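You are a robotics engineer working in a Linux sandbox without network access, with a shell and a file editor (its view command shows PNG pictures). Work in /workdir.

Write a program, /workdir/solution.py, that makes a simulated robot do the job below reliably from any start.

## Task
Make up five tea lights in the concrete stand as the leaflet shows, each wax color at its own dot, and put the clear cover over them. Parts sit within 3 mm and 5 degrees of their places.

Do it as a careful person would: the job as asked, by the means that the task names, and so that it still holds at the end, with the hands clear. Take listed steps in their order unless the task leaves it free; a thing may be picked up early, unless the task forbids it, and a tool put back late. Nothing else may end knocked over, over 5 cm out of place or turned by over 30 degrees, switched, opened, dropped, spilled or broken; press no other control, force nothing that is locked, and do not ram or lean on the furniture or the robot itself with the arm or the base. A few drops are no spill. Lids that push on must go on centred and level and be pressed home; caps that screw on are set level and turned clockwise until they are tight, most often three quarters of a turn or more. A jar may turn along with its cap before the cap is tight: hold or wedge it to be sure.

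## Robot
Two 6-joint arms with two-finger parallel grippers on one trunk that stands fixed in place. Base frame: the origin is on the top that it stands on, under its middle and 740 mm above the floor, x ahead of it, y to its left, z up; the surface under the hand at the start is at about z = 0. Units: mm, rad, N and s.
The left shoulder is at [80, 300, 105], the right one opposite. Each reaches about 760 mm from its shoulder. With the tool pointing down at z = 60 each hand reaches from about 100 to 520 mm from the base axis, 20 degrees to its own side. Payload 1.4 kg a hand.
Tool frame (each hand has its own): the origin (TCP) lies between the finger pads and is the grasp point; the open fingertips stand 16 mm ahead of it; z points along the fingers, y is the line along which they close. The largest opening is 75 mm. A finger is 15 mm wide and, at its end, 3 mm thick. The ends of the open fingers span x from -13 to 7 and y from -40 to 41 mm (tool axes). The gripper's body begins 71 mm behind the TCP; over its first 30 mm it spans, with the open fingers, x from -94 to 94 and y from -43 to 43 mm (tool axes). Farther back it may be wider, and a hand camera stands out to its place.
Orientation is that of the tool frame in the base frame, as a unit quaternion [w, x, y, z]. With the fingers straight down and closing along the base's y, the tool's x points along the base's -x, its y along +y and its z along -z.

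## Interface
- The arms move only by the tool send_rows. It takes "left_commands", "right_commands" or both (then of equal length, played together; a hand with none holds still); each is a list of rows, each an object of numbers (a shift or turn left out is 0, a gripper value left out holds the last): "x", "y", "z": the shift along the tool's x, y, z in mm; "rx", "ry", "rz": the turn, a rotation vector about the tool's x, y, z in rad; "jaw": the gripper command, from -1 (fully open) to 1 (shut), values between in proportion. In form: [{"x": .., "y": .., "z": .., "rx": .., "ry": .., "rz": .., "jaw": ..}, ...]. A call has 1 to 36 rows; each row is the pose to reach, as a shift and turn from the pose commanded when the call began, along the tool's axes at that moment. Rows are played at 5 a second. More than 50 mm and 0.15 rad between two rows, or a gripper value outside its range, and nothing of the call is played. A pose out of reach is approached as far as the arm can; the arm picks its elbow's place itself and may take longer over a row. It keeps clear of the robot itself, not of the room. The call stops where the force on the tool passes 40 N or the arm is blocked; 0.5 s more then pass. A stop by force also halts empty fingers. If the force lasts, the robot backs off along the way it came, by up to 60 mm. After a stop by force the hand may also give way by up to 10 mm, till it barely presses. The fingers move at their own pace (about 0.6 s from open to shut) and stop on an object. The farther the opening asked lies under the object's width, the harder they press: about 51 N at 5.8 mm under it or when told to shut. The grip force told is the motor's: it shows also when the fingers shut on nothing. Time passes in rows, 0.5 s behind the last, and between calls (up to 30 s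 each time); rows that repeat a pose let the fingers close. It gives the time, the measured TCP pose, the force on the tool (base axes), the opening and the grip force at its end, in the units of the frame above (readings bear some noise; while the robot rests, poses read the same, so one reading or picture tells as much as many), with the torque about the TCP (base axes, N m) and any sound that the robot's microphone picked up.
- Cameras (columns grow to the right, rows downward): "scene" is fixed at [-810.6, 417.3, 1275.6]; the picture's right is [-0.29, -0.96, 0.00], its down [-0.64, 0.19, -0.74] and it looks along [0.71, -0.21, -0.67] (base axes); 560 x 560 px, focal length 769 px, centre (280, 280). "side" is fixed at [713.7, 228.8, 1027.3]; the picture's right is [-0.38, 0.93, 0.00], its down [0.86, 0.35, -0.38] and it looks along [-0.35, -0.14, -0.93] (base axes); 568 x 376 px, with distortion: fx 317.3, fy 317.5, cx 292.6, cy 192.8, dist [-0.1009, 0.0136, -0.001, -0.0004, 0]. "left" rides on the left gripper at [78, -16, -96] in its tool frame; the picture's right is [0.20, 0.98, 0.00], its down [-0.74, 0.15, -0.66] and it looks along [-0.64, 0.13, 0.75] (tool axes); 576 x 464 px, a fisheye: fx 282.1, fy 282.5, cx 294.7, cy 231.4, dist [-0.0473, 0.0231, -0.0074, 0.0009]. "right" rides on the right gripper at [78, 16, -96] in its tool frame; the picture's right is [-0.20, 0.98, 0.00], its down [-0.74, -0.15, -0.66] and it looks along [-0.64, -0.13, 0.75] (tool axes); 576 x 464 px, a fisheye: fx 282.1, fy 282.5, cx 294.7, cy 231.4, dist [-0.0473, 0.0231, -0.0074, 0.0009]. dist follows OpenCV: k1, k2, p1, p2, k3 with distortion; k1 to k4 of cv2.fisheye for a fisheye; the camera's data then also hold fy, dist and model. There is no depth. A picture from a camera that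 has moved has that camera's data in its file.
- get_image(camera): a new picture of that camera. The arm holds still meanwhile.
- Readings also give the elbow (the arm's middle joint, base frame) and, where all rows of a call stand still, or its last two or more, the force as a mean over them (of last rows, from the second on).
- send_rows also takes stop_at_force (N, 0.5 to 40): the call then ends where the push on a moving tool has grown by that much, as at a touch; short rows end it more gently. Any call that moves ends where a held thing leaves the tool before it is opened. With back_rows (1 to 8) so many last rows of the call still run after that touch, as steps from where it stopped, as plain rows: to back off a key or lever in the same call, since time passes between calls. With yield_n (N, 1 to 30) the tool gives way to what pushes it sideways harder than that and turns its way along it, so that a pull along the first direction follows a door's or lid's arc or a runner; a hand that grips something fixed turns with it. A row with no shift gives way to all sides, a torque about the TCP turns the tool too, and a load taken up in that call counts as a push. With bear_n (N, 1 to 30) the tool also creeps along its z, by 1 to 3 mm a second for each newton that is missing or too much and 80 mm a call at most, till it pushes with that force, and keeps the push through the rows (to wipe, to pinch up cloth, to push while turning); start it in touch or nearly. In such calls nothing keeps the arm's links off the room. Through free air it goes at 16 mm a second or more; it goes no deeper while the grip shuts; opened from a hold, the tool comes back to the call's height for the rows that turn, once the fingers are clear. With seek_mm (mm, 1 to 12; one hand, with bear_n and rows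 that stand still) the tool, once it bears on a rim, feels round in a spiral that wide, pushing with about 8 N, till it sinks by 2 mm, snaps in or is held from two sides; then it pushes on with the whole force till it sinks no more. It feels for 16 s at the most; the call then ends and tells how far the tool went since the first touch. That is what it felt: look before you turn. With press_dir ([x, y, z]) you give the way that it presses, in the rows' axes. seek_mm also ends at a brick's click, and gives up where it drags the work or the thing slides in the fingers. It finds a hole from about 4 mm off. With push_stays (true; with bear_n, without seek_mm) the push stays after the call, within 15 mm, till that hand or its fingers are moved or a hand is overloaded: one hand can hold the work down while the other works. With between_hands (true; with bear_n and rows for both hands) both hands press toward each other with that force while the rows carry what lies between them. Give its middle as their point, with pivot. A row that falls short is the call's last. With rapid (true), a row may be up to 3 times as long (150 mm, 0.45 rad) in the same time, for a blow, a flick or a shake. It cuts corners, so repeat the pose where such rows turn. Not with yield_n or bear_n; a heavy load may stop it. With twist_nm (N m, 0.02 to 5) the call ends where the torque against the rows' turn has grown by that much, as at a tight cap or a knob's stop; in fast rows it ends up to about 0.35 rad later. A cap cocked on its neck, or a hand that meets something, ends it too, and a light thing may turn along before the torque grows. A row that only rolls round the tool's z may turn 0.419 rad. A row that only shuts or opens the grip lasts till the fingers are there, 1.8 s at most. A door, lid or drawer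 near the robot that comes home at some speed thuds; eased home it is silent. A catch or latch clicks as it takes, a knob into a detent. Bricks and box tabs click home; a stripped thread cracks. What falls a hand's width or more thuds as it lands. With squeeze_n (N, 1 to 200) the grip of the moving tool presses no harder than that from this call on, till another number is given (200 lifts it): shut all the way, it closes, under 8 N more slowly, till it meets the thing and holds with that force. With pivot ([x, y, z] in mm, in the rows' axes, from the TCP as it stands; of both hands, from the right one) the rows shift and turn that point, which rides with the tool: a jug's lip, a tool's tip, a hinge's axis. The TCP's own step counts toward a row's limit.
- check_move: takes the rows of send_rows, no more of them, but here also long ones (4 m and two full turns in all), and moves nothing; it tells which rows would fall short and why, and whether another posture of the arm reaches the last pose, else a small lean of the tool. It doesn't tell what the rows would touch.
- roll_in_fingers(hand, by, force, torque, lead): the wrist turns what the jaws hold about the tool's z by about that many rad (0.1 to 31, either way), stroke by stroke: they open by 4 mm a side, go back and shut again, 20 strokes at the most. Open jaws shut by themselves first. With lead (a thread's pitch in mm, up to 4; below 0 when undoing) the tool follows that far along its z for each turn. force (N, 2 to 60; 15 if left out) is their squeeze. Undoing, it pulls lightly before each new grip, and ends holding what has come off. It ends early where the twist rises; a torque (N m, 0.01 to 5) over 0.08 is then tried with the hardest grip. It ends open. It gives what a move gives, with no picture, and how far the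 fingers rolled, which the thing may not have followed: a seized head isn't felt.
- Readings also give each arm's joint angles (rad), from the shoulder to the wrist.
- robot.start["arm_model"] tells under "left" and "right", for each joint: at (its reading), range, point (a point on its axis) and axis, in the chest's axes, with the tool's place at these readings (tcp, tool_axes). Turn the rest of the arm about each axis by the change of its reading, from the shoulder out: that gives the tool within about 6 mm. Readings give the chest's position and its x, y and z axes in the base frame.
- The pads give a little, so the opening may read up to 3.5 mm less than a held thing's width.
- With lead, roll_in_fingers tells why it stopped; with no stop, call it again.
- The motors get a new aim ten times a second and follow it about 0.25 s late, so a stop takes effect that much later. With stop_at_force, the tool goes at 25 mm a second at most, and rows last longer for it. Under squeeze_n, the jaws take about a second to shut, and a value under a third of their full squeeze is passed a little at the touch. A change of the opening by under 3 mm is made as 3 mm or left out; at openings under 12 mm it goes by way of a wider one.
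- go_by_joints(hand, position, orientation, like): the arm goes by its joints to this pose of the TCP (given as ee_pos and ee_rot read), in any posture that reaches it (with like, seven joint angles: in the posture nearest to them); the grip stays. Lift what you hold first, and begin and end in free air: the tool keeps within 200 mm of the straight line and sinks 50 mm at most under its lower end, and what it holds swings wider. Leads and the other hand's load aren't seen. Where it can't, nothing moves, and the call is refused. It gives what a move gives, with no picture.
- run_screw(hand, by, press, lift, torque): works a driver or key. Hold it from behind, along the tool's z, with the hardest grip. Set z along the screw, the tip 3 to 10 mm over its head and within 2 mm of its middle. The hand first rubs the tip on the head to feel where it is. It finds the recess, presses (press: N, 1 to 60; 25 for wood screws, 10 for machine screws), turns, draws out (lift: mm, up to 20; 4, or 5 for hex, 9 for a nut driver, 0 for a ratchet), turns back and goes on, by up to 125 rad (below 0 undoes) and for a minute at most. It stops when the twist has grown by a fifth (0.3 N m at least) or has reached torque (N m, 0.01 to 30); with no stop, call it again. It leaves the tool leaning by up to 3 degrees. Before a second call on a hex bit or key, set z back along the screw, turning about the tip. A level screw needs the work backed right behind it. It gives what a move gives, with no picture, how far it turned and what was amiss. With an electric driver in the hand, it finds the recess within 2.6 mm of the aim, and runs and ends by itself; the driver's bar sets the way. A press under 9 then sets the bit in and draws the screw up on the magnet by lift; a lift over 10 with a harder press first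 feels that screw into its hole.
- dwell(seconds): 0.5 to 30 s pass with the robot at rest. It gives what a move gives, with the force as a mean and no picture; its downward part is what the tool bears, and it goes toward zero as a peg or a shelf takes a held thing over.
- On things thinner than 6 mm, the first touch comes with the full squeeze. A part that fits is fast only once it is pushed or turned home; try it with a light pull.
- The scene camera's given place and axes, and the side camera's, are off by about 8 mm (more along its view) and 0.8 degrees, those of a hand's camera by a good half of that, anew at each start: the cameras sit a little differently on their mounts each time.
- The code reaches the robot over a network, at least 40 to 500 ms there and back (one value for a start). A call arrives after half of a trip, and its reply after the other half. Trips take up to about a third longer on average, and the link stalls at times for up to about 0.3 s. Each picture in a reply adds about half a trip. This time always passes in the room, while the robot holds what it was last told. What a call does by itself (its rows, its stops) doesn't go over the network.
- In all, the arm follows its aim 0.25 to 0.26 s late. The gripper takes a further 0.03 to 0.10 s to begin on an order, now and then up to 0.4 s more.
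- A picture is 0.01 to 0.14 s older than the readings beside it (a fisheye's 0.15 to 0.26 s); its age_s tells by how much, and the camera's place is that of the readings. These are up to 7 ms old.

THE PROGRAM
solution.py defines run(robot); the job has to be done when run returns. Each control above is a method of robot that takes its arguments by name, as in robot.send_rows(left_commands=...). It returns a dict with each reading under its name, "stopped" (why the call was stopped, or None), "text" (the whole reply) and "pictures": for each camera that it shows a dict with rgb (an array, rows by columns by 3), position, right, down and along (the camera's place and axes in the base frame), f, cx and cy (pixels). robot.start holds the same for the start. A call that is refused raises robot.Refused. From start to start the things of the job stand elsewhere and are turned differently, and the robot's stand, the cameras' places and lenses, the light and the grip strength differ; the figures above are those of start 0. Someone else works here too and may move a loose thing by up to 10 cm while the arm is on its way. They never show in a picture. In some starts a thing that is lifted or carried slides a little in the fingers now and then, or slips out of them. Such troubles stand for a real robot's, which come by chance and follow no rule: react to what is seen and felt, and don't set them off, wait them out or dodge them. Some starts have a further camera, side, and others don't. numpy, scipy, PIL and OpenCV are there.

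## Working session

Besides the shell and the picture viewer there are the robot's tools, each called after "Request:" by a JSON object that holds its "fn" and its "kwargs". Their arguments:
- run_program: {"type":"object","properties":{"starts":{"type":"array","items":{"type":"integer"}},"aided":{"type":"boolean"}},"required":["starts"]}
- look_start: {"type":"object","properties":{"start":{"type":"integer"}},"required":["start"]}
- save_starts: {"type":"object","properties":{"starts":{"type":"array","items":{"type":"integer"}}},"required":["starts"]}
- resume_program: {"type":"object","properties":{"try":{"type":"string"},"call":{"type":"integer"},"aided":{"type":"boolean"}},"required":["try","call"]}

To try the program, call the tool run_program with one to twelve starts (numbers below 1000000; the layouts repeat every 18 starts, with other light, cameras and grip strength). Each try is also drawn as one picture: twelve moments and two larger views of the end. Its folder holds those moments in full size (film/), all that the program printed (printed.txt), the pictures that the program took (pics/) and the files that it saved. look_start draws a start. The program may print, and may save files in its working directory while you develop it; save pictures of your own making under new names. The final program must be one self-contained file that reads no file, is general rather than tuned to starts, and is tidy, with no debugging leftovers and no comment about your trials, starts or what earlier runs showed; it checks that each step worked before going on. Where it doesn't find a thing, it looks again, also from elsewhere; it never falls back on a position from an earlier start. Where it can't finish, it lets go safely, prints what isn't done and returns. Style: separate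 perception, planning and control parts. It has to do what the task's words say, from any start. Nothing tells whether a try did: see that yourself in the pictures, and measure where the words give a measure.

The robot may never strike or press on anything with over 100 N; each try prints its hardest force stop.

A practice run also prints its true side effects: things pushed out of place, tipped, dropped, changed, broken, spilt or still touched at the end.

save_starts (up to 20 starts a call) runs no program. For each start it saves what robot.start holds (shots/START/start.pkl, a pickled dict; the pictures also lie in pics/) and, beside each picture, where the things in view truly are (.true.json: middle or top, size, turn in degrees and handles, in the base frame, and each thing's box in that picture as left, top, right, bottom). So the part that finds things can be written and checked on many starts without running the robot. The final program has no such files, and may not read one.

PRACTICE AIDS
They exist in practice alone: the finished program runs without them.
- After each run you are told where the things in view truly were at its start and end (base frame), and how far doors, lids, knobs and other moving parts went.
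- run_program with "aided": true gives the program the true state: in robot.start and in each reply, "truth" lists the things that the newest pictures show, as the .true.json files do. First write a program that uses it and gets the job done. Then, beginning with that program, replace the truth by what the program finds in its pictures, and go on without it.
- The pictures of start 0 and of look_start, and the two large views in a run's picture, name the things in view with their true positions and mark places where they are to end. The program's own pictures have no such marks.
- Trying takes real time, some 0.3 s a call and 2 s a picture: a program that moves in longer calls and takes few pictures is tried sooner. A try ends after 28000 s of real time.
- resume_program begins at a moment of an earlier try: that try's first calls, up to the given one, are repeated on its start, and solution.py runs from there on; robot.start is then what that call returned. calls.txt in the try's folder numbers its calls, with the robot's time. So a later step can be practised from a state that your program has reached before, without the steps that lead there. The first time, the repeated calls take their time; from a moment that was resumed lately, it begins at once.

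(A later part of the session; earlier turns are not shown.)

```bash
cd /workdir && cat src/s5_scene.py src/s5_sight.py
```

```text
from s4_estimate import *  # dev
# ======================================================================================
# Perception, part 5: the map of the table
# ======================================================================================

LAYERS = ("cup", "wick", "wax")  # what goes into each pocket, in this order
ON_TOP = "top"  # stands for a pocket where the cover's place is meant
FOUND, ABSENT, UNCLEAR = "found", "absent", "unclear"
GONE = 2  # so many looks in a row must lack a thing
WIDEST = {"cup": 18.0, "wick": 20.0, "wax": 45.0, "stand": 36.0, "cover": 20.0}  # how far off a thing is still known again
ROUND_FREEDOM = [5.0, 5.0, 2.0, 0.004, 0.004, 0.001]
LONG_FREEDOM = [5.0, 5.0, 5.0, 0.03, 0.03, 0.05]
CELLS = grid(np.arange(-100.0, 860.0, 25.0), np.arange(-700.0, 760.0, 25.0), [0.0])[:, :, 0]


@dataclass
class Shot:
    """A hand camera's view, with the posture that it was taken in."""
    hand: str
    q: np.ndarray
    slack: float
    view: View
    with_leaflet: np.ndarray  # the view's mask as it is with the leaflet left in


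class Scene:
    """What is known of the things on the table, and of the parts in the stand."""

    def __init__(self, start, estimate):
        self.estimate = estimate
        self.things = []
        self.stacks = {pocket: [] for pocket in [*range(len(POCKETS)), ON_TOP]}  # the parts in the stand, from the bottom up
        self.dots = np.zeros((len(POCKETS), len(HUES)))  # votes for the colour of each pocket's dot
        self.carried = None
        self.open_view, self.busy_view = {}, {}  # what each camera can see, with its hand open or holding a part
        for hand in HANDS:
            picture, tool = start["pictures"][hand], estimate.tool(hand)
            estimate.sight(hand, None, fit_fingers(View(picture, estimate.camera(hand)), tool, start[hand + "_opening"]))
            self.open_view[hand], self.busy_view[hand] = (View(picture, estimate.camera(hand)) for _ in range(2))
            self.open_view[hand].hide_gripper(estimate.tool(hand), FULL_OPENING)
            self.busy_view[hand].hide_spheres(estimate.tool(hand)([[0.0, 0.0, FINGERTIP]]), [28.0])
            for opening in (0.0, 35.0):
                self.busy_view[hand].hide_gripper(estimate.tool(hand), opening)
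        overviews = {name: self._masked(picture, name if name in HANDS else None, FULL_OPENING)
                     for name, picture in start["pictures"].items()}
        self.leaflet = None
        self.place_leaflet(list(overviews.values()))
        self.looks, self.grey_looks = np.zeros(CELLS.shape[:2]), np.zeros(CELLS.shape[:2])
        self.table = self._table_cells(overviews["scene"])

    def _table_cells(self, view):
        """The cells in reach that an overview doesn't show to be off the table."""
        view.hide_leaflet(self.leaflet, 10.0)
        maybe = (~view.shows(CELLS) | is_grey(view, CELLS, 0.3)).astype(np.uint8)
        in_reach = np.min([norm(CELLS - ARM_BASE[hand]) for hand in HANDS], 0) < 800.0
        beside = self.leaflet.local(CELLS)
        on_top = (leaflet_distance(beside) > 0.0) & (np.abs(beside[..., 0]) < HALF_TABLE) & (beside[..., 1] < 130.0)
        return (cv2.dilate(maybe, np.ones((3, 3))) > 0) & in_reach & on_top

    def place_leaflet(self, views):
        robot = np.vstack([robot_spheres(hand, self.estimate.joints(hand))[0] for hand in HANDS])
        self.leaflet = find_leaflet(views, robot, self.leaflet)

    def _masked(self, picture, carrier, opening):
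        view = View(picture, self.estimate.camera(carrier) if carrier else Camera(picture))
        view.hide_mast()
        for hand in HANDS:
            if hand == carrier:
                view.hide_gripper(self.estimate.tool(hand), opening)
                view.hide_spheres(*column_spheres(hand))
            else:
                centres, radii = robot_spheres(hand, self.estimate.joints(hand))
                view.hide_spheres(centres, radii + 8.0)
        return view

    def shot(self, hand, picture, opening):
        view = self._masked(picture, hand, opening)
        shot = Shot(hand, self.estimate.q[hand], self.estimate.slack[hand], view, view.clear.copy())
        view.hide_leaflet(self.leaflet, 8.0)
        return shot

    # ---- what the map tells

    def of_kind(self, kind):
        """The things of a kind on the table, save those that are missed at their places."""
        return [thing for thing in self.things if thing.kind == kind and thing.misses < GONE]

    def one(self, kind):
        return next(iter(self.of_kind(kind)), None)

    @property
    def filled(self):
        return [len(self.stacks[pocket]) for pocket in range(len(POCKETS))]

    @property
    def seated(self):
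        return [part for parts in self.stacks.values() for part in parts]

    def pockets_without(self, kind):
        pockets = range(len(POCKETS)) if kind in LAYERS else [ON_TOP]
        return [pocket for pocket in pockets if all(part.kind != kind for part in self.stacks[pocket])]

    def lacking(self, kind):
        """How many more things of a kind there should be on the table."""
        wanted = 1 if kind == "stand" else len(self.pockets_without(kind))
        return wanted - len(self.of_kind(kind)) - (self.carried is not None and self.carried.kind == kind)

    def middle(self, pocket):
        return self.one("stand").pose([0.0 if pocket == ON_TOP else POCKETS[pocket], 0.0, 0.0])

    def pocket(self, pocket):
        """Where the next part goes: the middle of the pocket, or of the cup in it."""
        return at_height(self.stacks[pocket][0].place, 0.0) if self.stacks[pocket] else self.middle(pocket)

    def pockets_for(self, thing):
        """The pockets that lack a part; a wax blank has only the one with its colour."""
        pockets = self.pockets_without(thing.kind)
        if thing.kind == "wax":
            blanks = [thing] + [blank for blank in self.of_kind("wax") if blank is not thing]
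            likeness = unit(np.array([blank.votes for blank in blanks])) @ unit(self.dots[pockets]).T
            pockets = [pockets[k] for row, k in zip(*linear_sum_assignment(-likeness)) if row == 0 and likeness[0, k] > 0.3]
        return pockets

    def solids(self, without=()):
        """Upright cylinders (x, y, top, radius) and boxes (pose, top) that stand for all but some things."""
        things = [thing for thing in self.things + self.seated if thing not in without]
        cylinders = [(*(thing.place + HEIGHT[thing.kind] * UP), 2.5 if thing.kind == "wick" else RADIUS[thing.kind] + 0.6)
                     for thing in things if thing.kind in RADIUS]
        return np.reshape(cylinders, (-1, 4)), [(thing.pose, HEIGHT[thing.kind]) for thing in things if thing.kind not in RADIUS]

    def room(self, place, without=None):
        """Distance of a place from the nearest known thing."""
        distances = [leaflet_distance(self.leaflet.local(place)) + 10.0, norm(place[:2]) - 45.0]
        for thing in self.things:
            local = thing.pose.local(place)[:2]
            if thing is not without and thing.misses < GONE:
                distances.append(norm(local) - RADIUS[thing.kind] if thing.kind in RADIUS else box_distance(np.abs(local) - OUTLINE))
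        return min(distances)

    def bare_places(self):
        """Places with bare table all round."""
        bare = cv2.erode((self.grey_looks > 0.6 * self.looks).astype(np.uint8), np.ones((3, 3))) > 0
        return [place for place in CELLS[bare] if place[0] > 120.0 and all(bearing(hand, place)[1] > 170.0 for hand in HANDS)]

    # ---- what the hands change

    def take(self, thing):
        self.things.remove(thing)
        self.carried, thing.tried = thing, []

    def put(self, pose):
        """The carried thing now stands on the table."""
        self.estimate.loosen(self.carried, 3.0, pose)
        self.things.append(self.carried)
        self.carried = None

    def lose(self, pose):
        """The carried thing has fallen from a pose, and has to be looked for."""
        self.carried.misses = GONE
        self.put(pose)

    def seat(self, pocket):
        """The carried part now sits in a pocket."""
        part = self.estimate.add(self.carried.kind, Pose(self.one("stand").pose.local(self.pocket(pocket))), 1.0)
        part.stand, self.carried = self.one("stand"), None
        self.stacks[pocket].append(part)
        self.estimate.loosen(part.stand, 0.3)
        return part

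    def unseat(self, pocket, thing):
        """The top part of a pocket is out of it again, and counts as the carried thing that it was before."""
        self.stacks[pocket].pop()
        self.carried = thing

    # ---- what the pictures tell

    def outline(self, kind, pose, eye, thing=None):
        """The edges of a thing at a pose that other things leave in sight, and their share of them all."""
        local_eye, seated = pose.local(eye), thing is not None and thing.stand is not None
        if kind in RADIUS:
            whole = part_outline(kind, local_eye, seated)
        else:
            whole = stand_outline(local_eye, self.filled) if kind == "stand" else cover_outline(local_eye)
        hiding = [(other.place + HEIGHT[other.kind] * UP, RADIUS[other.kind])
                  for other in self.of_kind("cup") + self.of_kind("wax") if other is not thing]
        if kind != "stand" and not seated and self.one("stand"):
            hiding += [(self.one("stand").pose([along, 0.0, 32.0 if self.seated else 18.0]), 27.0)
                       for along in np.linspace(-100.0, 100.0, 9)]
        part = unhidden(whole, local_eye, [(*pose.local(top), radius) for top, radius in hiding])
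        return part, len(part) / max(len(whole), 1)

    def match(self, view, kind, pose, reach, thing=None):
        """Fits a thing within `reach` of a pose. Returns the verdict and the fit."""
        eye = view.camera.pose.p
        distance, height = norm(eye - pose.p), eye[2] - pose.p[2]
        steep_enough = height > distance * (0.25 if distance < 200.0 else 0.4 if kind in RADIUS else 0.3)
        if distance > (240.0 if pose.p[2] and kind in RADIUS else 380.0 if kind == "wick" else 480.0) or not steep_enough:
            return UNCLEAR, None
        least = 0.45 if kind in RADIUS and thing else 0.55 if kind in RADIUS else 0.14 if thing and distance < 220.0 else 0.3
        outline, share = self.outline(kind, pose, eye, thing)
        if len(outline) < 8 or share * view.shows(pose(outline.points)).mean() < least:
            return UNCLEAR, None
        if kind in RADIUS:
            found = fit(view, outline, search(view, outline, pose, reach), ROUND_FREEDOM)
        else:
            pose = search(view, outline, pose, reach, reach / 250.0)
            found = fit(view, self.outline(kind, pose, eye, thing)[0], pose, LONG_FREEDOM, (4.0, 3.0, 2.0, 1.5))
        found.seen *= share
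        if found.seen > least and self._bears_out(view, kind, found, thing):
            return self._judge_ends(view, found.pose, reach > 12.0) if kind == "stand" else FOUND, found
        plain = found.seen > (0.85 if kind in RADIUS else 0.5) and distance < 300.0 and height > 0.55 * distance
        return ABSENT if plain and found.support < (0.55 if kind in ("wick", "wax") else 0.45) else UNCLEAR, found

    def _judge_ends(self, view, pose, mistakable):
        """The verdict on a stand by its ends, as the rest of it fits as well when it is a pocket off."""
        def end_fit(end, beyond):
            tried = pose @ Pose(end * beyond * heading(0.0))
            outline = stand_outline(tried.local(view.camera.pose.p), self.filled)
            return fit(view, outline[end * outline.points[:, 0] > 74.0], tried, [0.5] * 3 + [0.001] * 3, (2.0,))

        ends = {end: found.support for end in (-1.0, 1.0) if (found := end_fit(end, 0.0)).seen > 0.35}
        if min(ends.values(), default=1.0) < 0.25:
            return ABSENT
        rivals = {end: end_fit(end, POCKETS[3]) for end in ends if mistakable}
        margins = [ends[end] - rival.support for end, rival in rivals.items() if rival.seen > 0.35]
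        return UNCLEAR if mistakable and min(margins, default=0.0) < 0.53 else FOUND

    @staticmethod
    def _bears_out(view, kind, found, thing):
        """Whether a fit is a thing of its kind. One that isn't expected has to look the part in more than its edges."""
        if kind == "wick" and thing and thing.stand:
            return found.support > 0.58
        if kind == "wick":
            known = thing and thing.hits > 1.0 and norm(found.pose.p - thing.place) < 4.0
            stem = None if known else stem_contrast(view, found.pose)
            return found.support > (0.65 if known else 0.75) and (stem is None or stem > 0.06)
        if kind in RADIUS and not thing:
            top = found.pose(HEIGHT[kind] * UP)
            around = circle(top, RADIUS[kind] + 8.0, BRIGHT, 16).points
            if colour_votes(view, top, 10.0)[1] != (kind == "wax") or is_grey(view, around, 0.3).mean() < 0.4 * (kind == "cup"):
                return False
        if kind in RADIUS:
            return found.support > (0.55 if kind == "cup" else 0.7)
        return found.support > 0.6 and len(found.outline) > 25 and (kind == "stand" or found.weakest > 0.4)

    def track(self, shot, thing):
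        """Looks for a thing at its place, and takes in what is seen."""
        view, estimate = shot.view, self.estimate
        view.camera = estimate.camera(shot.hand)
        scale = norm(view.camera.pose.p - thing.place) / view.camera.focal[0]
        reach = np.clip(3.5 * scale * estimate.doubt(shot.hand, thing) + 2.0, 4.0, WIDEST[thing.kind])
        verdict, found = self.match(view, thing.kind, thing.pose, reach, thing)
        if verdict == FOUND and thing.votes.any() and reach > 12.0:
            votes = colour_votes(view, found.pose(HEIGHT["wax"] * UP), 10.0)[0]
            verdict = FOUND if unit(votes) @ unit(thing.votes) > 0.7 else UNCLEAR
        if verdict == FOUND and not self._take_in(shot, thing, found):
            verdict = UNCLEAR
            if found.support > 0.75 and found.seen > 0.4 and not (thing.stand or thing.faint):
                estimate.loosen(thing, 3.0)
                verdict = FOUND if self._take_in(shot, thing, found) else UNCLEAR
        thing.misses += verdict == ABSENT
        return verdict

    def track_top(self, shot, cover):
        """Corrects the cover's place by a shot from right above it. Returns whether that shows it."""
        self.observe(shot)
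        pose, score = cover_top(shot.view, cover.pose)
        print(f"top {score:.1f} {norm(pose.p - cover.place):.1f}")  # dev
        if score > 2.6:
            self.estimate.loosen(cover, 0.0, pose)
        return score > 2.6

    def _take_in(self, shot, thing, found):
        view = shot.view
        if not self.estimate.sight(shot.hand, thing, found, 0.5 if thing.kind in ("cup", "cover") or thing.stand else 0.25):
            return False
        view.camera = self.estimate.camera(shot.hand)
        thing.hits += found.support * (200.0 / norm(view.camera.pose.p - thing.place)) ** 2
        thing.misses = 0
        if thing.kind == "wax":
            thing.votes += colour_votes(view, thing.place + HEIGHT["wax"] * UP, 10.0)[0]
        for pocket, level in enumerate(self.filled if thing.kind == "stand" else []):
            if not level:
                self.dots[pocket] += colour_votes(view, thing.pose([POCKETS[pocket], 0.0, FLOOR]), 5.0)[0]
        return True

    def _enter(self, kind, pose, spread=40.0):
        """Puts a thing on the map. It is taken for the nearest one of its kind that is missed, if there is one."""
        missed = [thing for thing in self.things if thing.kind == kind and thing.misses >= GONE]
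        if not missed:
            self.things.append(self.estimate.add(kind, pose, spread))
            return self.things[-1]
        thing = min(missed, key=lambda thing: norm(thing.place - pose.p))
        if norm(thing.place - pose.p) > 10.0:
            thing.tried = []
        self.estimate.loosen(thing, spread, pose)
        thing.votes, thing.hits, thing.misses = 0.0 * thing.votes, 0.0, 0
        return thing

    def discover(self, shot, kind):
        """Adds the things of a kind that a shot shows and the map lacks."""
        view = shot.view
        view.camera = self.estimate.camera(shot.hand)
        if kind == "stand":
            pose, score = stand_place(view)
            for old in [thing for thing in self.things if thing.kind == kind]:
                pose = on_table(*pose.p[:2], old.pose.yaw + wrap(pose.yaw - old.pose.yaw, np.pi))
            verdict, found = self.match(view, kind, pose, 14.0) if score > (0.5 if self.seated else 0.7) else (UNCLEAR, None)
            if verdict == FOUND and found.support > 0.78:
                self.dots[np.equal(self.filled, 0)] = 0.0
                self._take_in(shot, self._enter(kind, found.pose), found)
            return
        for place in wax_places(view) if kind == "wax" else ring_places(view, kind):
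            near = norm(place - view.camera.pose.p) < 400.0 and self.table[norm(CELLS - place) < 30.0].any()
            if near and self.room(place, self.one("cover")) > RADIUS[kind] - 5.0:
                verdict, found = self.match(view, kind, Pose(place), 6.0 if kind == "wax" else 2.0)
                if verdict == FOUND:
                    self._take_in(shot, self._enter(kind, found.pose), found)

    def replay(self, shots):
        """Goes through shots with each arm's posture recalled, and then returns to the present ones."""
        estimate = self.estimate
        present = {hand: (estimate.q[hand], estimate.slack[hand]) for hand in HANDS}
        for shot in shots:
            estimate.recall(shot.hand, shot.q, shot.slack)
            yield shot
            shot.view.shed()
        for hand in HANDS:
            estimate.recall(hand, *present[hand])

    def update(self, shot):
        """Tracks all things in a shot, the easiest first. Returns the verdict on each."""
        order = ("stand", "wax", "wick", "cup", "cover")
        verdicts = {thing: self.track(shot, thing) for thing in sorted(self.things, key=lambda thing: order.index(thing.kind))}
        if self.one("stand"):
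            in_sight = [part for parts in self.stacks.values() for part in parts
                        if part.kind == "cup" or part is parts[-1] and part.kind != "cover"]
            verdicts.update({part: self.track(shot, part) for part in in_sight})
        return verdicts

    def observe(self, shot):
        """Tracks what is on the map and adds what it lacks. Returns the verdict on each thing."""
        verdicts = self.update(shot)
        for kind in ("stand", *LAYERS):
            if self.lacking(kind) > 0 and (kind == "stand" or self.one("stand")):
                self.discover(shot, kind)
        return verdicts

    def survey(self, shots):
        """Fills the map from shots. Stand and wax, which can't be mistaken, first settle the arms' errors."""
        for kinds in (("stand",), ("wax",), ("cup", "wick")):
            kinds = [kind for kind in kinds if self.lacking(kind) > 0]
            for shot in self.replay(shots if kinds else []):
                self.update(shot)
                for kind in kinds:
                    if kind != "stand" or self.lacking(kind):
                        self.discover(shot, kind)
        if self.lacking("cover"):
            missed = [thing for thing in self.things if thing.kind == "cover" and len(shots) < 10]
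            area = (missed[0].place, 260.0) if missed else (CELLS[self.table].mean(0), 520.0)
            pose, score = cover_place([shot.view for shot in shots], *area)
            if score > 0.2:
                self._enter("cover", pose, 6.0)
        tally = Counter()
        for shot in self.replay(shots):
            for thing, verdict in self.update(shot).items():
                tally[thing] += (verdict == FOUND) - (verdict == ABSENT)
            shown = shows_well(shot.view, shot.view.camera, CELLS)
            self.looks += shown
            self.grey_looks += shown & is_grey(shot.view, CELLS, 0.55)
        self.things = [thing for thing in self.things if tally[thing] >= 0 or thing.kind == "stand"]
        for kind in LAYERS:
            for thing in sorted(self.of_kind(kind), key=lambda thing: thing.hits)[:max(-self.lacking(kind), 0)]:
                self.things.remove(thing)
        if len(shots) > 15 and self.one("stand"):
            for shot in shots:
                shot.view.clear = shot.with_leaflet
            self.place_leaflet([shot.view for shot in shots])
from s5_scene import *  # dev
# ======================================================================================
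# Perception, part 6: parts in the fingers
# ======================================================================================

PINCH = np.array([0.0, 0.0, 9.0])  # the point of the tool that a part turns about when it slides
# Takes the tool frame to one in which the pads lie level and x runs along the camera's line of sight.
PADS = Pose(R=turn(2, -0.93) @ turn(0, np.pi / 2))


@dataclass(eq=False)
class Load:
    """A part in the fingers. Its foot's pose is kept in the frame of the hand's camera."""
    kind: str
    seen: Pose
    attempts: int = 0  # how often it was brought to the stand

    def fit(self, view, seat, reach, depth):
        """Fits a round part that may have slid between the pads. The fit's pose is in the camera's frame."""
        view = view.through(PADS @ seat)
        foot = view.camera.pose @ self.seen
        pivot = Pose(foot.local(PADS(PINCH)))
        outline = part_outline(self.kind, foot.local(view.camera.pose.p))
        outline.points = outline.points - pivot.p
        found = fit(view, outline, search(view, outline, foot @ pivot, reach, 0.2), [depth, reach, 0.4, 0.01, 0.01, 0.15])
        found.pose = view.camera.pose.inverse() @ found.pose @ pivot.inverse()
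        return found

    def follow(self, view, seat):
        """Takes it in if a view plainly shows a round part to have slid."""
        if self.kind in RADIUS:
            found = self.fit(view, seat, 2.0, 0.15)
            if found.support > 0.82 and norm(found.pose.p - self.seen.p) > 1.7:
                self.seen = found.pose

    def hide(self, view):
        """Masks the part in a view of its hand's camera."""
        if self.kind in RADIUS:
            foot = circle(0.0 * UP, RADIUS[self.kind] + 1.0, BRIGHT, 24).points
            top = foot * (0.2 if self.kind == "wick" else 1.0) + HEIGHT[self.kind] * UP
            view.hide_hull((view.camera.pose @ self.seen)(np.vstack([foot, top])), 3)
```

```bash
cd /workdir && cat src/s7_control.py exp/dev.py lg.py build.py; cat exp/inj.py
```

```text
from s6_transfers import *  # dev
# ======================================================================================
# Control, part 1: one arm's moves and grip
# ======================================================================================

# Friction leaves each joint up to 0.01 rad off its aim. A small shake that dies away lets it slip home.
SHAKE = np.array([0.008, 0.014, 0.0, 0.0, 0.012, 0.01])
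FADE = np.r_[np.arange(1.3, 0.15, -0.1) * np.tile([1.0, -1.0], 6), 0.0]
SETTLING = np.array([0.5, 0.5, 0.5, 0.003, 0.003, 0.003])  # how near its aim the TCP then comes to rest
SAGGING = np.array([0.3, 0.3, 1.2, 0.002, 0.002, 0.002])  # by how much that rest may differ in another posture
PACE = np.array([45.0, 45.0, 45.0, 0.14, 0.14, 0.14, 0.15, 0.2])  # the most in a row, for the TCP, the shoulder and the elbow
EASING = 0.16  # the share of that pace which is gained or lost in a row
MOST_ROWS = 36


class Setback(Exception):
    """A step didn't work."""


def read_pose(reply, hand):
    w, x, y, z = reply[hand + "_ee_rot"]
    return Pose(reply[hand + "_ee_pos"], Rotation.from_quat([x, y, z, w]).as_matrix())


def shake_at(hand, q, sideways):
    """Amplitudes of the shake; those of shoulder, elbow and wrist pitch leave the TCP in its place."""
    origins, _ = link_frames(hand, q)
    levers = (origins[-1] - np.array(origins[:3])) @ turn(2, q[0])
    still = np.cross(levers[:, 0], levers[:, 2])
    amplitudes = SHAKE * sideways
    amplitudes[1:4] = np.clip(SHAKE[1] * still / still[0], -0.035, 0.035)
    return amplitudes


def paced(hand, way, top):
    """Rows along a way that ease off at its ends and corners, so that the soft joints don't swing."""
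    way = [pose.nudged(k / 8 * pose.step_to(then)) for pose, then in itertools.pairwise(way) for k in range(8)] + way[-1:]
    steps = np.array([pose.step_to(then) for pose, then in itertools.pairwise(way)])
    efforts = np.c_[steps, np.diff(inverse(hand, batch(way))[:, 1:3], axis=0)] / PACE
    marks = np.r_[0.0, np.cumsum(norm(efforts) + 1e-6)]
    limits = np.r_[0.0, EASING / (norm(np.diff(unit(efforts), axis=0)) + 1e-6), 0.0]
    fine = np.linspace(0.0, marks[-1], 2001)
    speeds = np.minimum(np.sqrt(limits**2 + 2 * EASING * np.abs(fine[1::2, None] - marks)).min(1), top)
    times = np.r_[0.0, np.cumsum(fine[2] / speeds)]
    reached = np.interp(np.linspace(0.0, times[-1], int(times[-1]) + 2)[1:-1], times, fine[::2])
    places = np.interp(reached, marks, np.arange(len(way)))
    return [way[int(place)].nudged(place % 1.0 * steps[int(place)]) for place in places] + [way[-1]] * 2


class Arm:
    """Moves one hand to true poses, through the estimate of its errors."""

    def __init__(self, robot, hand, estimate):
        self.robot, self.hand, self.estimate = robot, hand, estimate
        self.reply = robot.start
        self.aim, self.doubt = self.reading, (8.0 * SETTLING) ** 2  # the pose last commanded, and its variances

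    @property
    def reading(self):
        return read_pose(self.reply, self.hand)

    @property
    def tool(self):
        return self.estimate.tool(self.hand)

    @property
    def opening(self):
        return max(self.reply[self.hand + "_opening"], 0.0)

    @property
    def gripping(self):
        return self.reply[self.hand + "_gripper_force"] > 3.0

    @property
    def looseness(self):
        """How many times less exactly the arm keeps its height at its present reach than near its base."""
        return 1.0 + max(bearing(self.hand, self.reading.p)[1] - 330.0, 0.0) / 80.0

    def play(self, aims, opening=None, **options):
        """Sends poses, in the readings' terms, as rows. Returns why the call was stopped, if it was."""
        for first in range(0, len(aims), MOST_ROWS):
            rows = []
            for aim in aims[first:first + MOST_ROWS]:
                step = self.aim.inverse() @ aim
                rows.append(dict(zip(("x", "y", "z", "rx", "ry", "rz"), np.r_[step.p, to_rotvec(step.R)].tolist())))
                if opening is not None:
                    rows[-1]["jaw"] = float(1.0 - 2.0 * opening / FULL_OPENING)
            try:
                self.reply = self.robot.send_rows(**{self.hand + "_commands": rows}, **options)
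            except self.robot.Refused as refusal:
                return f"refused: {refusal}"
            self.estimate.follow(self.hand, self.reading)
            self.aim = aim
            if self.reply["stopped"] or any("out of reach" in key for key in self.reply):
                self.aim, self.doubt = self.reading, (8.0 * SETTLING) ** 2
            if self.reply["stopped"]:
                return self.reply["stopped"]
        return None

    def short_of(self, aim):
        lag = self.reading.step_to(aim)
        return norm(lag[:3] / [1.0, 1.0, np.sqrt(self.looseness)]) > 14.0 or norm(lag[3:]) > 0.12

    def move(self, aims, opening=None):
        """Plays rows. If the arm falls short of the last one, its aim is taken back so that it doesn't press."""
        stopped = self.play(aims, opening) or (self.short_of(aims[-1]) and "it fell short")
        if self.short_of(self.aim):
            self.play(paced(self.hand, [self.aim, self.reading], 1.0))
        if stopped:
            raise Setback(f"the {self.hand} arm was stopped on its way ({stopped})")

    def travel(self, poses, opening=None, pace=1.0):
        """Follows a route through free air, with a halt halfway if it is too long for one call."""
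        aims = paced(self.hand, [self.aim] + [self.estimate.reading_for(self.hand, pose) for pose in poses], pace)
        if len(aims) > MOST_ROWS and len(poses) > 1:
            self.travel(poses[:len(poses) // 2], opening, pace)
            self.travel(poses[len(poses) // 2:], opening, pace)
        else:
            self.move(aims, opening)
            self.doubt = np.minimum(self.doubt + SAGGING**2, np.maximum(self.doubt, (2.0 * SAGGING) ** 2))

    def push(self, pose, sideways=True):
        """Aims straight at a pose near by, shaking the joints free of their friction. Returns the step asked for."""
        goal = self.estimate.reading_for(self.hand, pose)
        change = self.aim.step_to(goal)
        count = int(max(norm(change[:3]) / 10.0, norm(change[3:]) / 0.05)) + 1
        way = [self.aim.nudged(change * (k + 1) / count) for k in range(count)]
        lead, way = way[:-3], way[-3:] + [goal] * len(FADE)
        amplitudes = shake_at(self.hand, inverse(self.hand, goal), sideways)
        self.move(lead + [forward(self.hand, inverse(self.hand, aim) + share * amplitudes) for aim, share in zip(way, FADE)])
        self.estimate.shake(self.hand, sideways)
        return change

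    def glide(self, pose, sideways=True):
        """Moves exactly to a pose near by. Returns whether it got there, rather than being held up from below."""
        change = self.push(pose, sideways)
        miss = self.aim.step_to(self.reading)
        scatter = SETTLING * [1.0, 1.0, self.looseness, 1.0, 1.0, 1.0]
        if change[2] < -3.0 and miss[2] > 1.5 + 3.0 * np.sqrt(self.doubt[2] + scatter[2] ** 2):
            return False
        gain = self.doubt / (self.doubt + (scatter * (1.0 if sideways else 2.0)) ** 2)
        self.aim, self.doubt = self.aim.nudged(gain * miss), (1.0 - gain) * self.doubt + (0.25 * SETTLING) ** 2
        return True

    def grip(self, opening, squeeze=200.0, rows=2):
        """Sets the opening, or with None only reads it."""
        self.play([self.aim] * rows, opening, **({} if opening is None else {"squeeze_n": squeeze}))
import pickle, time, sys, traceback, os
class Recorder:
    """dev only: records replies (without pixels), the call stack and the program's beliefs"""
    def __init__(s, robot): s._r = robot; s.start = robot.start; s.Refused = robot.Refused; s.log = []; s.job = None
    def __getattr__(s, name):
        f = getattr(s._r, name)
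        def call(**k):
            stack = []; fr = sys._getframe(1)
            while fr and fr.f_code.co_name != 'run': stack.append(fr.f_code.co_name); fr = fr.f_back
            if s.log and s.job: s.log[-1]['after'] = belief(s.job)
            t = time.time(); r = f(**k)
            slim = {n: v for n, v in r.items() if n not in ('pictures', 'text')}
            slim['pictures'] = {c: {n: v for n, v in p.items() if n != 'rgb'} for c, p in r.get('pictures', {}).items()}
            s.log.append(dict(name=name, args=k, reply=slim, tag='/'.join(stack[::-1]), t=t, dt=time.time() - t, cpu=time.process_time(), text=r.get('text', '') if r.get('stopped') else '')); return r
        return call
    def save(s): pickle.dump((s.start, s.log), open('rec.pkl', 'wb'))
def belief(job):
    sc = job.scene; e = sc.estimate; P = lambda T: (T.p, T.R)
    return dict(tool={h: P(e.tool(h)) for h in HANDS}, cam={h: P(e.camera(h).pose) for h in HANDS}, filled=list(sc.filled), leaflet=P(sc.leaflet),
                things=[(t.kind, list(HUES)[t.votes.argmax()] if t.kind == 'wax' else None, np.r_[t.place[:2], t.pose.yaw], t.hits, t.misses) for t in sc.things],
                seated=[(t.kind, P(t.pose), e.mean[t.state].copy(), t.hits, t.misses) for t in sc.seated], doubt={h: job.hands[h].arm.doubt for h in HANDS},
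                load=next(((h.load.kind, P(h.load.seen)) for h in job.hands.values() if h.load), None), opening={h: job.hands[h].arm.opening for h in HANDS})
_run, _init = run, Job.__init__
def run(robot):
    robot = Recorder(robot)
    def init(job, r): _init(job, r); robot.job = job
    Job.__init__ = init
    import builtins; globals()['print'] = lambda *a, **k: builtins.print(f'#{len(robot.log)}', *a, **k)
    t = time.time()
    try: _run(robot)
    except Exception: traceback.print_exc(limit=-4, file=sys.stdout)
    finally:
        if robot.log and robot.job: robot.log[-1]['after'] = belief(robot.job)
        robot.save(); import resource
        print(f'[{len(robot.log)} calls {time.time() - t:.0f}s cpu {time.process_time():.0f}s {resource.getrusage(0).ru_maxrss >> 10}MB {os.uname().nodename[:6]}]')
"""lg.py run [first last] : prints the log of a dev run ; lg.py run -p no... : pictures with beliefs"""
from ds import *
from s9_job import *
def P(t): return Pose(*t)
def short(tag): return '/'.join(t for t in tag.split('/') if t not in ('play','shoot','<lambda>','fill','bring','find_all','stage','advance','fetch','deliver','move','travel','look','push','persist','line_up'))
def near(T,kind,p,col=None):
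    c=[t for t in T if kind_of(t['name'])==kind]
    return min(c,key=lambda t:norm(np.array(t['centre'][:2])-p[:2])) if c else None
def show(run,a=0,b=10**9,only=None):
    s,log=load(run)
    for e in log[max(a-1,0):b]:
        r=e['reply']; B=e.get('after')
        if only and only not in e['tag']: continue
        if e['name']=='send_rows':
            h='left' if 'left_commands' in e['args'] else 'right'; rows=e['args'][h+'_commands']; T=P(B['tool'][h])
            print(e['no'],h[0],short(e['tag']),len(rows),np.array([rows[-1][k] for k in 'xyz']).round(1),'tcp',T.p.round(1),f"p{np.degrees(np.arccos(-T.R[2,2])):.0f} op {r[h+'_opening']} g {r[h+'_gripper_force']}",'F',r[h+'_wrist_force'],r['stopped'] or '')
        else: print(e['no'],'   PIC' if e['name']=='get_image' else e['name'],short(e['tag']))
def prior(log,no):
    return next(e['after'] for e in log[no-2::-1] if 'after' in e)
def view_of(log,no,after=True):
    e=log[no-1]; (h,p),=e['reply']['pictures'].items(); B=e['after'] if after else prior(log,no)
    v=View(rgb(p),Camera(p).at(P(B['cam'][h]))); v.hide_gripper(P(B['tool'][h]),B['opening'][h]); return h,v,B
def pic(log,no,sc=1.,box=None,marks=True):
    h,v,B=view_of(log,no); im=cv2.resize(v.raw[...,::-1],None,fx=sc,fy=sc,interpolation=cv2.INTER_CUBIC); eye=v.camera.pose.p
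    items=[(k,on_table(*x),(0,0,255) if m else (0,255,0)) for k,c,x,hi,m in B['things']]
    items+=[(k,P(T),(0,0,255) if m else (255,255,0)) for k,T,x,hi,m in B.get('seated',[]) if k!='wick']
    if B['load']: items.append((B['load'][0],v.camera.pose@P(B['load'][1]),(0,255,255)))
    for k,T,col in items if marks else []:
        o=stand_outline(T.local(eye),B['filled']) if k=='stand' else lines(np.roll(rectangle(OUTLINE,42),1,0),rectangle(OUTLINE,42),0,4.) if k=='cover' else part_outline(k,T.local(eye))
        pts=T(o.points); pts=pts[v.camera.pose.local(pts)[:,2]>0]
        for q in v.camera.project(pts): cv2.circle(im,tuple(np.round((q+.5)*sc-.5).astype(int)),0 if sc<2 else 1,col,-1)
    if box: im=im[int(box[1]*sc):int(box[3]*sc),int(box[0]*sc):int(box[2]*sc)].copy()
    cv2.putText(im,f"{no} {short(log[no-1]['tag'])}",(3,14),0,.45,(0,255,255)); return im
def sheet(ims,cols,out='/workdir/tmp/m.png'):
    ims=list(ims)
    while len(ims)%cols: ims.append(ims[0]*0)
    cv2.imwrite(out,np.vstack([np.hstack(ims[i:i+cols]) for i in range(0,len(ims),cols)]))
def rundir(x): return x if '/' in x else f'/workdir/runs/{int(x.split("_")[0]):03d}_start{x.split("_")[1]}'
if __name__=='__main__':
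    a=sys.argv[1:]; run=rundir(a[0])
    if len(a)>1 and a[1] in('-p','-z','-Z'):
        s,log=load(run); z=a[1]; nos=[int(n) for n in a[2:]]
        sheet([pic(log,n,*{'-p':(1.,None),'-z':(1.6,(120,70,480,330)),'-Z':(3.,(210,130,390,290))}[z]) for n in nos],min(3,len(nos)))
    elif len(a)>1 and not a[1].isdigit(): show(run,only=a[1])
    else: show(run,*map(int,a[1:]))
def moves(run):
    """true moves of things between the pictures that show them"""
    s,log=load(run); known=[]
    for no,r in [(0,s)]+[(e['no'],e['reply']) for e in log]:
        for t in r.get('truth',[]):
            k=kind_of(t['name']); c=np.array(t['centre'])
            if not k: continue
            if not any(n==t['name'] and norm(c-p)<2.5 for n,p in known):
                known.append((t['name'],c))
                if c[2]<HEIGHT[k]/2+1.5 and no: yield no,t
"""build.py [extra files] : concatenates src modules (and experiment files) into solution.py"""
import sys, glob, re
args = sys.argv[1:]
out = 'solution.py'
if args and args[0] == '-o': out = args[1]; args = args[2:]
if args and args[0] == '--only': files = args[1:]
else: files = sorted(glob.glob('src/s*.py')) + args
parts = []
for f in files:
    text = ''.join(l for l in open(f) if not (l.rstrip().endswith('# dev') and (l.startswith('from s') or not args)))
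    parts.append(text.strip('\n') + '\n')
open(out, 'w').write('\n\n'.join(parts))
print(out, sum(p.count('\n') for p in parts), 'lines')
import random
_put_in, _put_cover, _pocket, _sits = Hand.put_in, Hand.put_cover, Scene.pocket, Hand.sits_well
INJ = dict(off=np.zeros(3), done=set(), n=Counter())
def pocket(self, k): return _pocket(self, k) + INJ['off']
def put_in(self, k, yaw):
    kind = self.load.kind; rng = random.Random(int(self.robot.start['left_ee_pos'][0] * 10) + k * 7 + len(kind))
    keep = dict(RELEASE_HEIGHT)
    if (kind, k) not in INJ['done']:
        INJ['done'].add((kind, k)); INJ['n'][kind] += 1; n = INJ['n'][kind]; a = rng.randrange(8) * np.pi / 4
        size = {'cup': 2.2 if n in (1, 3, 5) else 0, 'wick': 3.5 if n == 2 else 0, 'wax': 2.5 if n in (4, 5) else 0}[kind]
        if kind == 'wax' and n == 5: RELEASE_HEIGHT['wax'] = 32.
        INJ['off'] = size * heading(facing(self.carrying(Pose(R=turn(2, yaw)))) + a)
        if size: print('INJ', kind, k, size, round(np.degrees(a)))
    try: _put_in(self, k, yaw)
    finally: INJ['off'] = np.zeros(3); RELEASE_HEIGHT.update(keep)
def put_cover(self, yaw):
    seen = self.load.seen; INJ['n']['cover'] += 1; n = INJ['n']['cover']
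    if n == 1:
        a = int(self.robot.start['left_ee_pos'][0] * 10) % 4
        self.load.seen = seen @ Pose(5.5 * heading(a * np.pi / 2)); print('INJ cover', a)
    try: _put_cover(self, yaw)
    finally:
        if self.load: self.load.seen = seen
def sits_well(self, part, k):
    if part.kind != 'cover': return _sits(self, part, k)
    start = self.arm.tool; ok = _sits(self, part, k); print('cover verdict', ok)
    for shift in COVER_VIEWS + [(0., -75., 25.), (0., 75., 25.)]:
        with suppress(Setback):
            self.go(start.shifted(turn(2, facing(start)) @ shift), FULL_OPENING); self.arm.glide(self.arm.tool); self.shoot()
    mid = self.scene.middle(k); at = lambda z: Pose(mid + z * UP - start.R @ [-1., 0., FINGERTIP], start.R)
    with suppress(Setback):
        self.go(at(80.), 30.); self.arm.glide(at(66.)); self.look(); got = self.arm.glide(at(45.), sideways=False)
        print('probe', got, self.arm.tool([-1., 0., FINGERTIP])[2].round(1), self.arm.reply[self.name + '_wrist_force']); self.shoot(); self.arm.travel([at(75.)])
    return INJ['n']['cover'] > 1
Scene.pocket, Hand.put_in, Hand.put_cover, Hand.sits_well = pocket, put_in, put_cover, sits_well
```

```bash
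cd /workdir && cat src/s1_geometry.py
```

```text
"""Make up five tea lights in the concrete stand and put the clear cover over them.

The parts go in as the leaflet shows: cups, wicks, wax blanks, cover. The file has five parts:
geometry, perception, planning, control and the job. Units are mm, rad, N and s. Places are in
the base frame, with the table top at z = 0.
"""
import itertools
from collections import Counter
from contextlib import suppress
from dataclasses import dataclass, field
from functools import cache, cached_property

import cv2
import numpy as np
from scipy.ndimage import gaussian_filter1d
from scipy.optimize import linear_sum_assignment
from scipy.spatial.transform import Rotation

# ======================================================================================
# Geometry: sizes, frames, arm kinematics and cameras
# ======================================================================================

HANDS = ("left", "right")
UP = np.array([0.0, 0.0, 1.0])

RADIUS = {"cup": 20.0, "wick": 7.0, "wax": 17.5}
HEIGHT = {"cup": 22.0, "wick": 31.0, "wax": 20.0, "stand": 18.0, "cover": 42.0}
OUTLINE = np.array([126.0, 29.0])  # half length and width of the stand's foot and of the cover
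BLOCK = np.array([123.3, 26.4])  # the same of the raised block that the cover goes over
LEDGE = 8.0  # height of the ledge that the cover rests on
FLOOR = 10.0  # height of the pockets' floors
SEAT_HEIGHT = {"cup": FLOOR, "wick": 12.0, "wax": 13.0, "cover": LEDGE}  # where each part's foot comes to rest
POCKETS = 48.0 * np.arange(-2, 3)
POCKET_RADIUS = 20.8
DOT_RADIUS = 10.5
LEAFLET_WIDTH = 420.0
LEAFLET = np.array([[0.0, -96.5, 0.0], [0.0, 55.0, 265.0], [0.0, 96.5, 0.0]])  # side view: foot, top, rear
HALF_TABLE = 620.0  # the leaflet stands about midway along the table's rear edge
POLE = np.array([[0.0, 0.0, 60.0], [-150.0, 0.0, 520.0], [-110.0, 0.0, 640.0]])  # the mast between the arms
HUES = {"pink": 346.0, "yellow": 46.0, "green": 108.0, "blue": 211.0, "purple": 271.0}

ARM_BASE = {"left": np.array([60.0, 300.0, 0.0]), "right": np.array([60.0, -300.0, 0.0])}
UPPER_ARM = 264.0
FOREARM = np.array([-60.0, 0.0, 245.0])
WRIST = 74.0
WRIST_TO_TCP = np.array([44.0, 0.0, 166.3])
JOINT_RANGE = np.array([[-2.3, 2.3], [-1.45, 2.0], [0.27, 2.95], [-1.5, 1.5], [-1.4, 1.4], [-2.0, 2.0]])
FULL_OPENING = 75.0
FINGERTIP = 16.0
# A finger's outline in the tool frame, y counted outward from its pad: back edge, tip, front edge.
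FINGER = np.array([[-71.8, 3.5, -56.8], [-7.5, -0.2, 14.7], [3.4, 0.3, 16.2], [4.9, 2.6, 16.7],
                   [5.0, 7.5, -11.2], [4.5, 23.9, -49.2], [0.6, 27.4, -57.7]])


def turn(axis, angle):
    """Rotation about coordinate axis 0, 1 or 2; the angle may be an array."""
    angle = np.asarray(angle, float)
    rot = np.zeros(angle.shape + (3, 3))
    i, j = (axis + 1) % 3, (axis + 2) % 3
    rot[..., axis, axis] = 1.0
    rot[..., i, i] = rot[..., j, j] = np.cos(angle)
    rot[..., j, i] = np.sin(angle)
    rot[..., i, j] = -rot[..., j, i]
    return rot


def from_rotvec(vector):
    return cv2.Rodrigues(np.asarray(vector, float))[0]


def to_rotvec(rot):
    return Rotation.from_matrix(rot).as_rotvec()


def norm(vectors):
    return np.linalg.norm(vectors, axis=-1)


def unit(vectors):
    return vectors / (norm(vectors)[..., None] + 1e-12)


def wrap(angle, period=2 * np.pi):
    return (angle + period / 2) % period - period / 2


def heading(angle):
    return np.stack([np.cos(angle), np.sin(angle), np.zeros(np.shape(angle))], -1)


def at_height(point, z):
    return np.array([point[0], point[1], z], float)


def bearing(hand, point):
    """Direction and distance of a point from an arm's base."""
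    x, y = np.asarray(point)[:2] - ARM_BASE[hand][:2]
    return np.arctan2(y, x), np.hypot(x, y)


class Pose:
    """A frame: origin p and axes R. `a @ b` chains frames, `a(points)` maps points out of one."""

    def __init__(self, p=(0.0, 0.0, 0.0), R=None):
        self.p = np.array(p, float)
        self.R = np.eye(3) if R is None else R

    def __call__(self, points):
        return np.asarray(points, float) @ self.R.T + self.p

    def __matmul__(self, other):
        return Pose(self(other.p), self.R @ other.R)

    def local(self, points):
        return (np.asarray(points, float) - self.p) @ self.R

    def inverse(self):
        return Pose(-self.p @ self.R, self.R.T)

    def shifted(self, shift):
        return Pose(self.p + shift, self.R)

    def nudged(self, step):
        """Shifted by step[:3] and turned about its origin by step[3:]."""
        return Pose(self.p + step[:3], from_rotvec(step[3:]) @ self.R)

    def __getitem__(self, index):
        return Pose(self.p[index], self.R[index])

    def step_to(self, other):
        return np.r_[other.p - self.p, to_rotvec(other.R @ self.R.T)]

    @property
    def yaw(self):
        return np.arctan2(self.R[1, 0], self.R[0, 0])


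def batch(poses):
    return Pose([pose.p for pose in poses], np.array([pose.R for pose in poses]))


def on_table(x, y, yaw=0.0):
    return Pose((x, y, 0.0), turn(2, yaw))


def tool_axes(yaw, pitch=0.0):
    """Fingers down, closing level and across `yaw`, their tips leaning by `pitch` toward `yaw`."""
    return turn(2, yaw) @ turn(1, np.pi - pitch)


def facing(tool):
    """The `yaw` of tool_axes that a tool pose has."""
    return np.arctan2(-tool.R[0, 1], tool.R[1, 1])


def link_frames(hand, q):
    """Origins and axes at shoulder, elbow, wrist pitch joint, wrist centre and TCP.

    The joints are base, shoulder, elbow, wrist pitch, wrist yaw and roll; q may be a batch.
    """
    q = np.asarray(q, float)
    column = turn(2, q[..., 0])
    upper = column @ turn(1, q[..., 1])
    fore = upper @ turn(1, q[..., 2])
    wrist = fore @ turn(1, q[..., 3])
    tool = wrist @ turn(0, q[..., 4]) @ turn(2, q[..., 5])
    shoulder = ARM_BASE[hand] + column @ [20.0, 0.0, 105.0]
    elbow = shoulder + UPPER_ARM * upper[..., 2]
    pitch_joint = elbow + fore @ FOREARM
    centre = pitch_joint + WRIST * wrist[..., 2]
    tcp = centre + tool @ WRIST_TO_TCP
    return (shoulder, elbow, pitch_joint, centre, tcp), (upper, fore, wrist, wrist, tool)


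def forward(hand, q):
    origins, axes = link_frames(hand, q)
    return Pose(origins[-1], axes[-1])


def inverse(hand, pose):
    """Joint angles for a TCP pose or a batch of them, elbow up. Out of reach, the elbow comes out straight."""
    x, y, z = np.moveaxis(pose.p - pose.R @ WRIST_TO_TCP - ARM_BASE[hand], -1, 0)
    base = np.arctan2(y, x)
    axes = turn(2, -base) @ pose.R
    side = -np.arcsin(np.clip(axes[..., 1, 2], -1.0, 1.0))
    slope = np.arctan2(axes[..., 0, 2], axes[..., 2, 2]) % (2 * np.pi)
    rest = turn(0, -side) @ turn(1, -slope) @ axes
    out = np.hypot(x, y) - 20.0 - WRIST * np.sin(slope)
    rise = z - 105.0 - WRIST * np.cos(slope)
    fore = norm(FOREARM)
    bend = np.arccos(np.clip((out**2 + rise**2 - UPPER_ARM**2 - fore**2) / (2 * UPPER_ARM * fore), -1.0, 1.0))
    shoulder = np.arctan2(out, rise) - np.arctan2(fore * np.sin(bend), UPPER_ARM + fore * np.cos(bend))
    elbow = bend + np.arctan2(-FOREARM[0], FOREARM[2])
    roll = np.arctan2(rest[..., 1, 0], rest[..., 0, 0])
    return np.stack([base, shoulder, elbow, slope - shoulder - elbow, side, roll], -1)


def joint_margin(q):
    return np.minimum(q - JOINT_RANGE[:, 0], JOINT_RANGE[:, 1] - q).min(-1)


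def gravity_torques(hand, q):
    """Rough weight torques (N m) on shoulder, elbow, wrist pitch and wrist yaw."""
    (shoulder, elbow, pitch_joint, centre, _), (upper, _, wrist, _, tool) = link_frames(hand, q)
    masses = [(1.5, (shoulder + elbow) / 2), (1.0, (elbow + pitch_joint) / 2), (0.9, centre),
              (0.6, centre + 70.0 * tool[..., 2])]
    joints = [(shoulder, upper[..., 1]), (elbow, upper[..., 1]), (pitch_joint, upper[..., 1]), (centre, wrist[..., 0])]
    torques = []
    for first, (origin, axis) in enumerate(joints):
        lever = sum(mass * (place - origin) for mass, place in masses[first:])
        torques.append(9.81e-3 * (lever[..., 0] * axis[..., 1] - lever[..., 1] * axis[..., 0]))
    return np.stack(torques, -1)


def arm_spheres(hand, q):
    """Centres and radii of spheres that cover the arm from the shoulder to the gripper's neck."""
    (shoulder, elbow, pitch_joint, centre, _), (_, fore, wrist, _, tool) = link_frames(hand, q)
    knuckle = elbow + FOREARM[0] * fore[..., 0]
    spheres = [(shoulder + t * (elbow - shoulder), 38.0) for t in np.linspace(0.2, 1.0, 5)]
    spheres += [(knuckle + t * (pitch_joint - knuckle), 42.0) for t in np.linspace(0.0, 1.0, 6)]
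    spheres += [(centre - 58.0 * wrist[..., 0], 42.0), (centre, 40.0), (centre + 45.0 * tool[..., 2], 38.0)]
    spheres += [(shoulder + 0.2 * (elbow - shoulder), 47.0)]
    return np.stack([place for place, _ in spheres], -2), np.array([radius for _, radius in spheres])


def gripper_spheres(hand, opening):
    """Centres (tool frame) and radii of spheres that cover fingers, gripper body and camera."""
    finger = [(3, 1.5, 14, 2), (-6, 1.5, 14, 2), (2, 2.5, 6, 3), (-12, 2.5, 6, 3), (1, 4, -4, 4), (-10, 4, -4, 4),
              (-20, 4, -4, 4), (-2, 7, -17, 7), (-15, 7, -17, 7), (-29, 7, -17, 7), (-6, 11, -35, 11),
              (-25, 10, -36, 10), (-46, 9, -36, 9), (-8, 15, -56, 15), (-35, 14, -56, 14), (-62, 14, -57, 13),
              (-82, 14, -58, 13)]
    spheres = [(x, sign * (y + opening / 2), z, r) for sign in (-1, 1) for x, y, z, r in finger]
    spheres += [(x, y, -78, 22) for x in (-76, -44, -12) for y in (-26, 26)] + [(-82, 0, -98, 22)]
    side = -16.0 if hand == "left" else 16.0
    spheres += [(84, side, -103, 19), (55, 0.8 * side, -110, 10), (25, 0.6 * side, -116, 10)]
    spheres = np.array(spheres, float)
    return spheres[:, :3], spheres[:, 3]


def column_spheres(hand):
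    return ARM_BASE[hand] + np.outer([30.0, 70.0, 105.0], UP), np.array([40.0, 40.0, 48.0])


def robot_spheres(hand, q, column=True):
    """Centres and radii of spheres that cover a whole arm with its open hand, and its column."""
    centres, radii = gripper_spheres(hand, FULL_OPENING)
    parts = [arm_spheres(hand, q), (forward(hand, q)(centres), radii)] + [column_spheres(hand)] * column
    return tuple(np.concatenate(some) for some in zip(*parts))


def mast_spheres(foot=True):
    centres = np.vstack([np.linspace(POLE[0], POLE[1], 16), np.linspace(POLE[1], POLE[2], 5)] + [20.0 * UP] * foot)
    return centres, np.where(centres[:, 2] < POLE[0, 2], 56.0, 40.0)


def leaflet_distance(local):
    """Distance of points, given in the leaflet's frame, from the wedge that it fills."""
    foot, top, rear = LEAFLET
    front, back = (unit(np.cross([1.0, 0.0, 0.0], b - a)) for a, b in ((foot, top), (top, rear)))
    section = np.max([(local - foot) @ front, (local - rear) @ back, local[..., 2] - top[2], foot[1] - local[..., 1]], 0)
    return box_distance(np.stack([np.abs(local[..., 0]) - LEAFLET_WIDTH / 2, section], -1))


def box_distance(excess):
    """Signed distance from a box, given by how far a point lies beyond each pair of its faces."""
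    return norm(np.maximum(excess, 0.0)) + np.minimum(excess.max(-1), 0.0)


class Camera:
    """A pinhole, radially distorted or fisheye camera at a pose."""

    def __init__(self, picture, pose=None):
        if pose is None:
            left, _, right = np.linalg.svd(np.array([picture["right"], picture["down"], picture["along"]], float).T)
            pose = Pose(picture["position"], left @ right)
        self.pose = pose
        self.focal = np.array([picture["f"], picture.get("fy", picture["f"])], float)
        self.centre = np.array([picture["cx"], picture["cy"]], float)
        self.fisheye = picture.get("model") == "fisheye"
        self.dist = np.array(picture.get("dist", np.zeros(5)), float)
        if self.fisheye:
            self.focal, self.centre = self.focal + 0.45, self.centre + [0.85, 0.55]  # for where edges show in pixels

    def at(self, pose):
        moved = object.__new__(Camera)
        moved.__dict__.update(self.__dict__, pose=pose)
        return moved

    def _stretch(self, square):
        k = self.dist
        return 1 + square * (k[0] + square * (k[1] + square * (k[2] + square * k[3])))

    def pixels(self, local):
        """Pixels of points given in the camera's own frame."""
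        x, y, z = local[..., 0], local[..., 1], local[..., 2]
        if self.fisheye:
            off = np.hypot(x, y) + 1e-9
            angle = np.minimum(np.arctan2(off, z), 1.8)
            scale = angle * self._stretch(angle**2) / off
            return np.stack([x * scale, y * scale], -1) * self.focal + self.centre
        z = np.maximum(z, 1e-3)
        x, y, k = x / z, y / z, self.dist
        square = np.minimum(x * x + y * y, 2.0)
        scale = 1 + square * (k[0] + square * (k[1] + square * k[4]))
        return np.stack([x * scale + 2 * k[2] * x * y + k[3] * (square + 2 * x * x),
                         y * scale + 2 * k[3] * x * y + k[2] * (square + 2 * y * y)], -1) * self.focal + self.centre

    def project(self, points):
        return self.pixels(self.pose.local(points))

    def rays(self, pixels):
        """Unit directions of the fisheye camera's pixels."""
        flat = (np.asarray(pixels, float) - self.centre) / self.focal
        bent = norm(flat) + 1e-9
        angle = bent
        for _ in range(6):
            angle = bent / self._stretch(angle**2)
        return np.concatenate([flat * (np.sin(angle) / bent)[..., None], np.cos(angle)[..., None]], -1) @ self.pose.R.T

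    def on_plane(self, pixels, z):
        rays = self.rays(pixels)
        return self.pose.p + rays * ((z - self.pose.p[2]) / np.minimum(rays[..., 2], -1e-3))[..., None]
```

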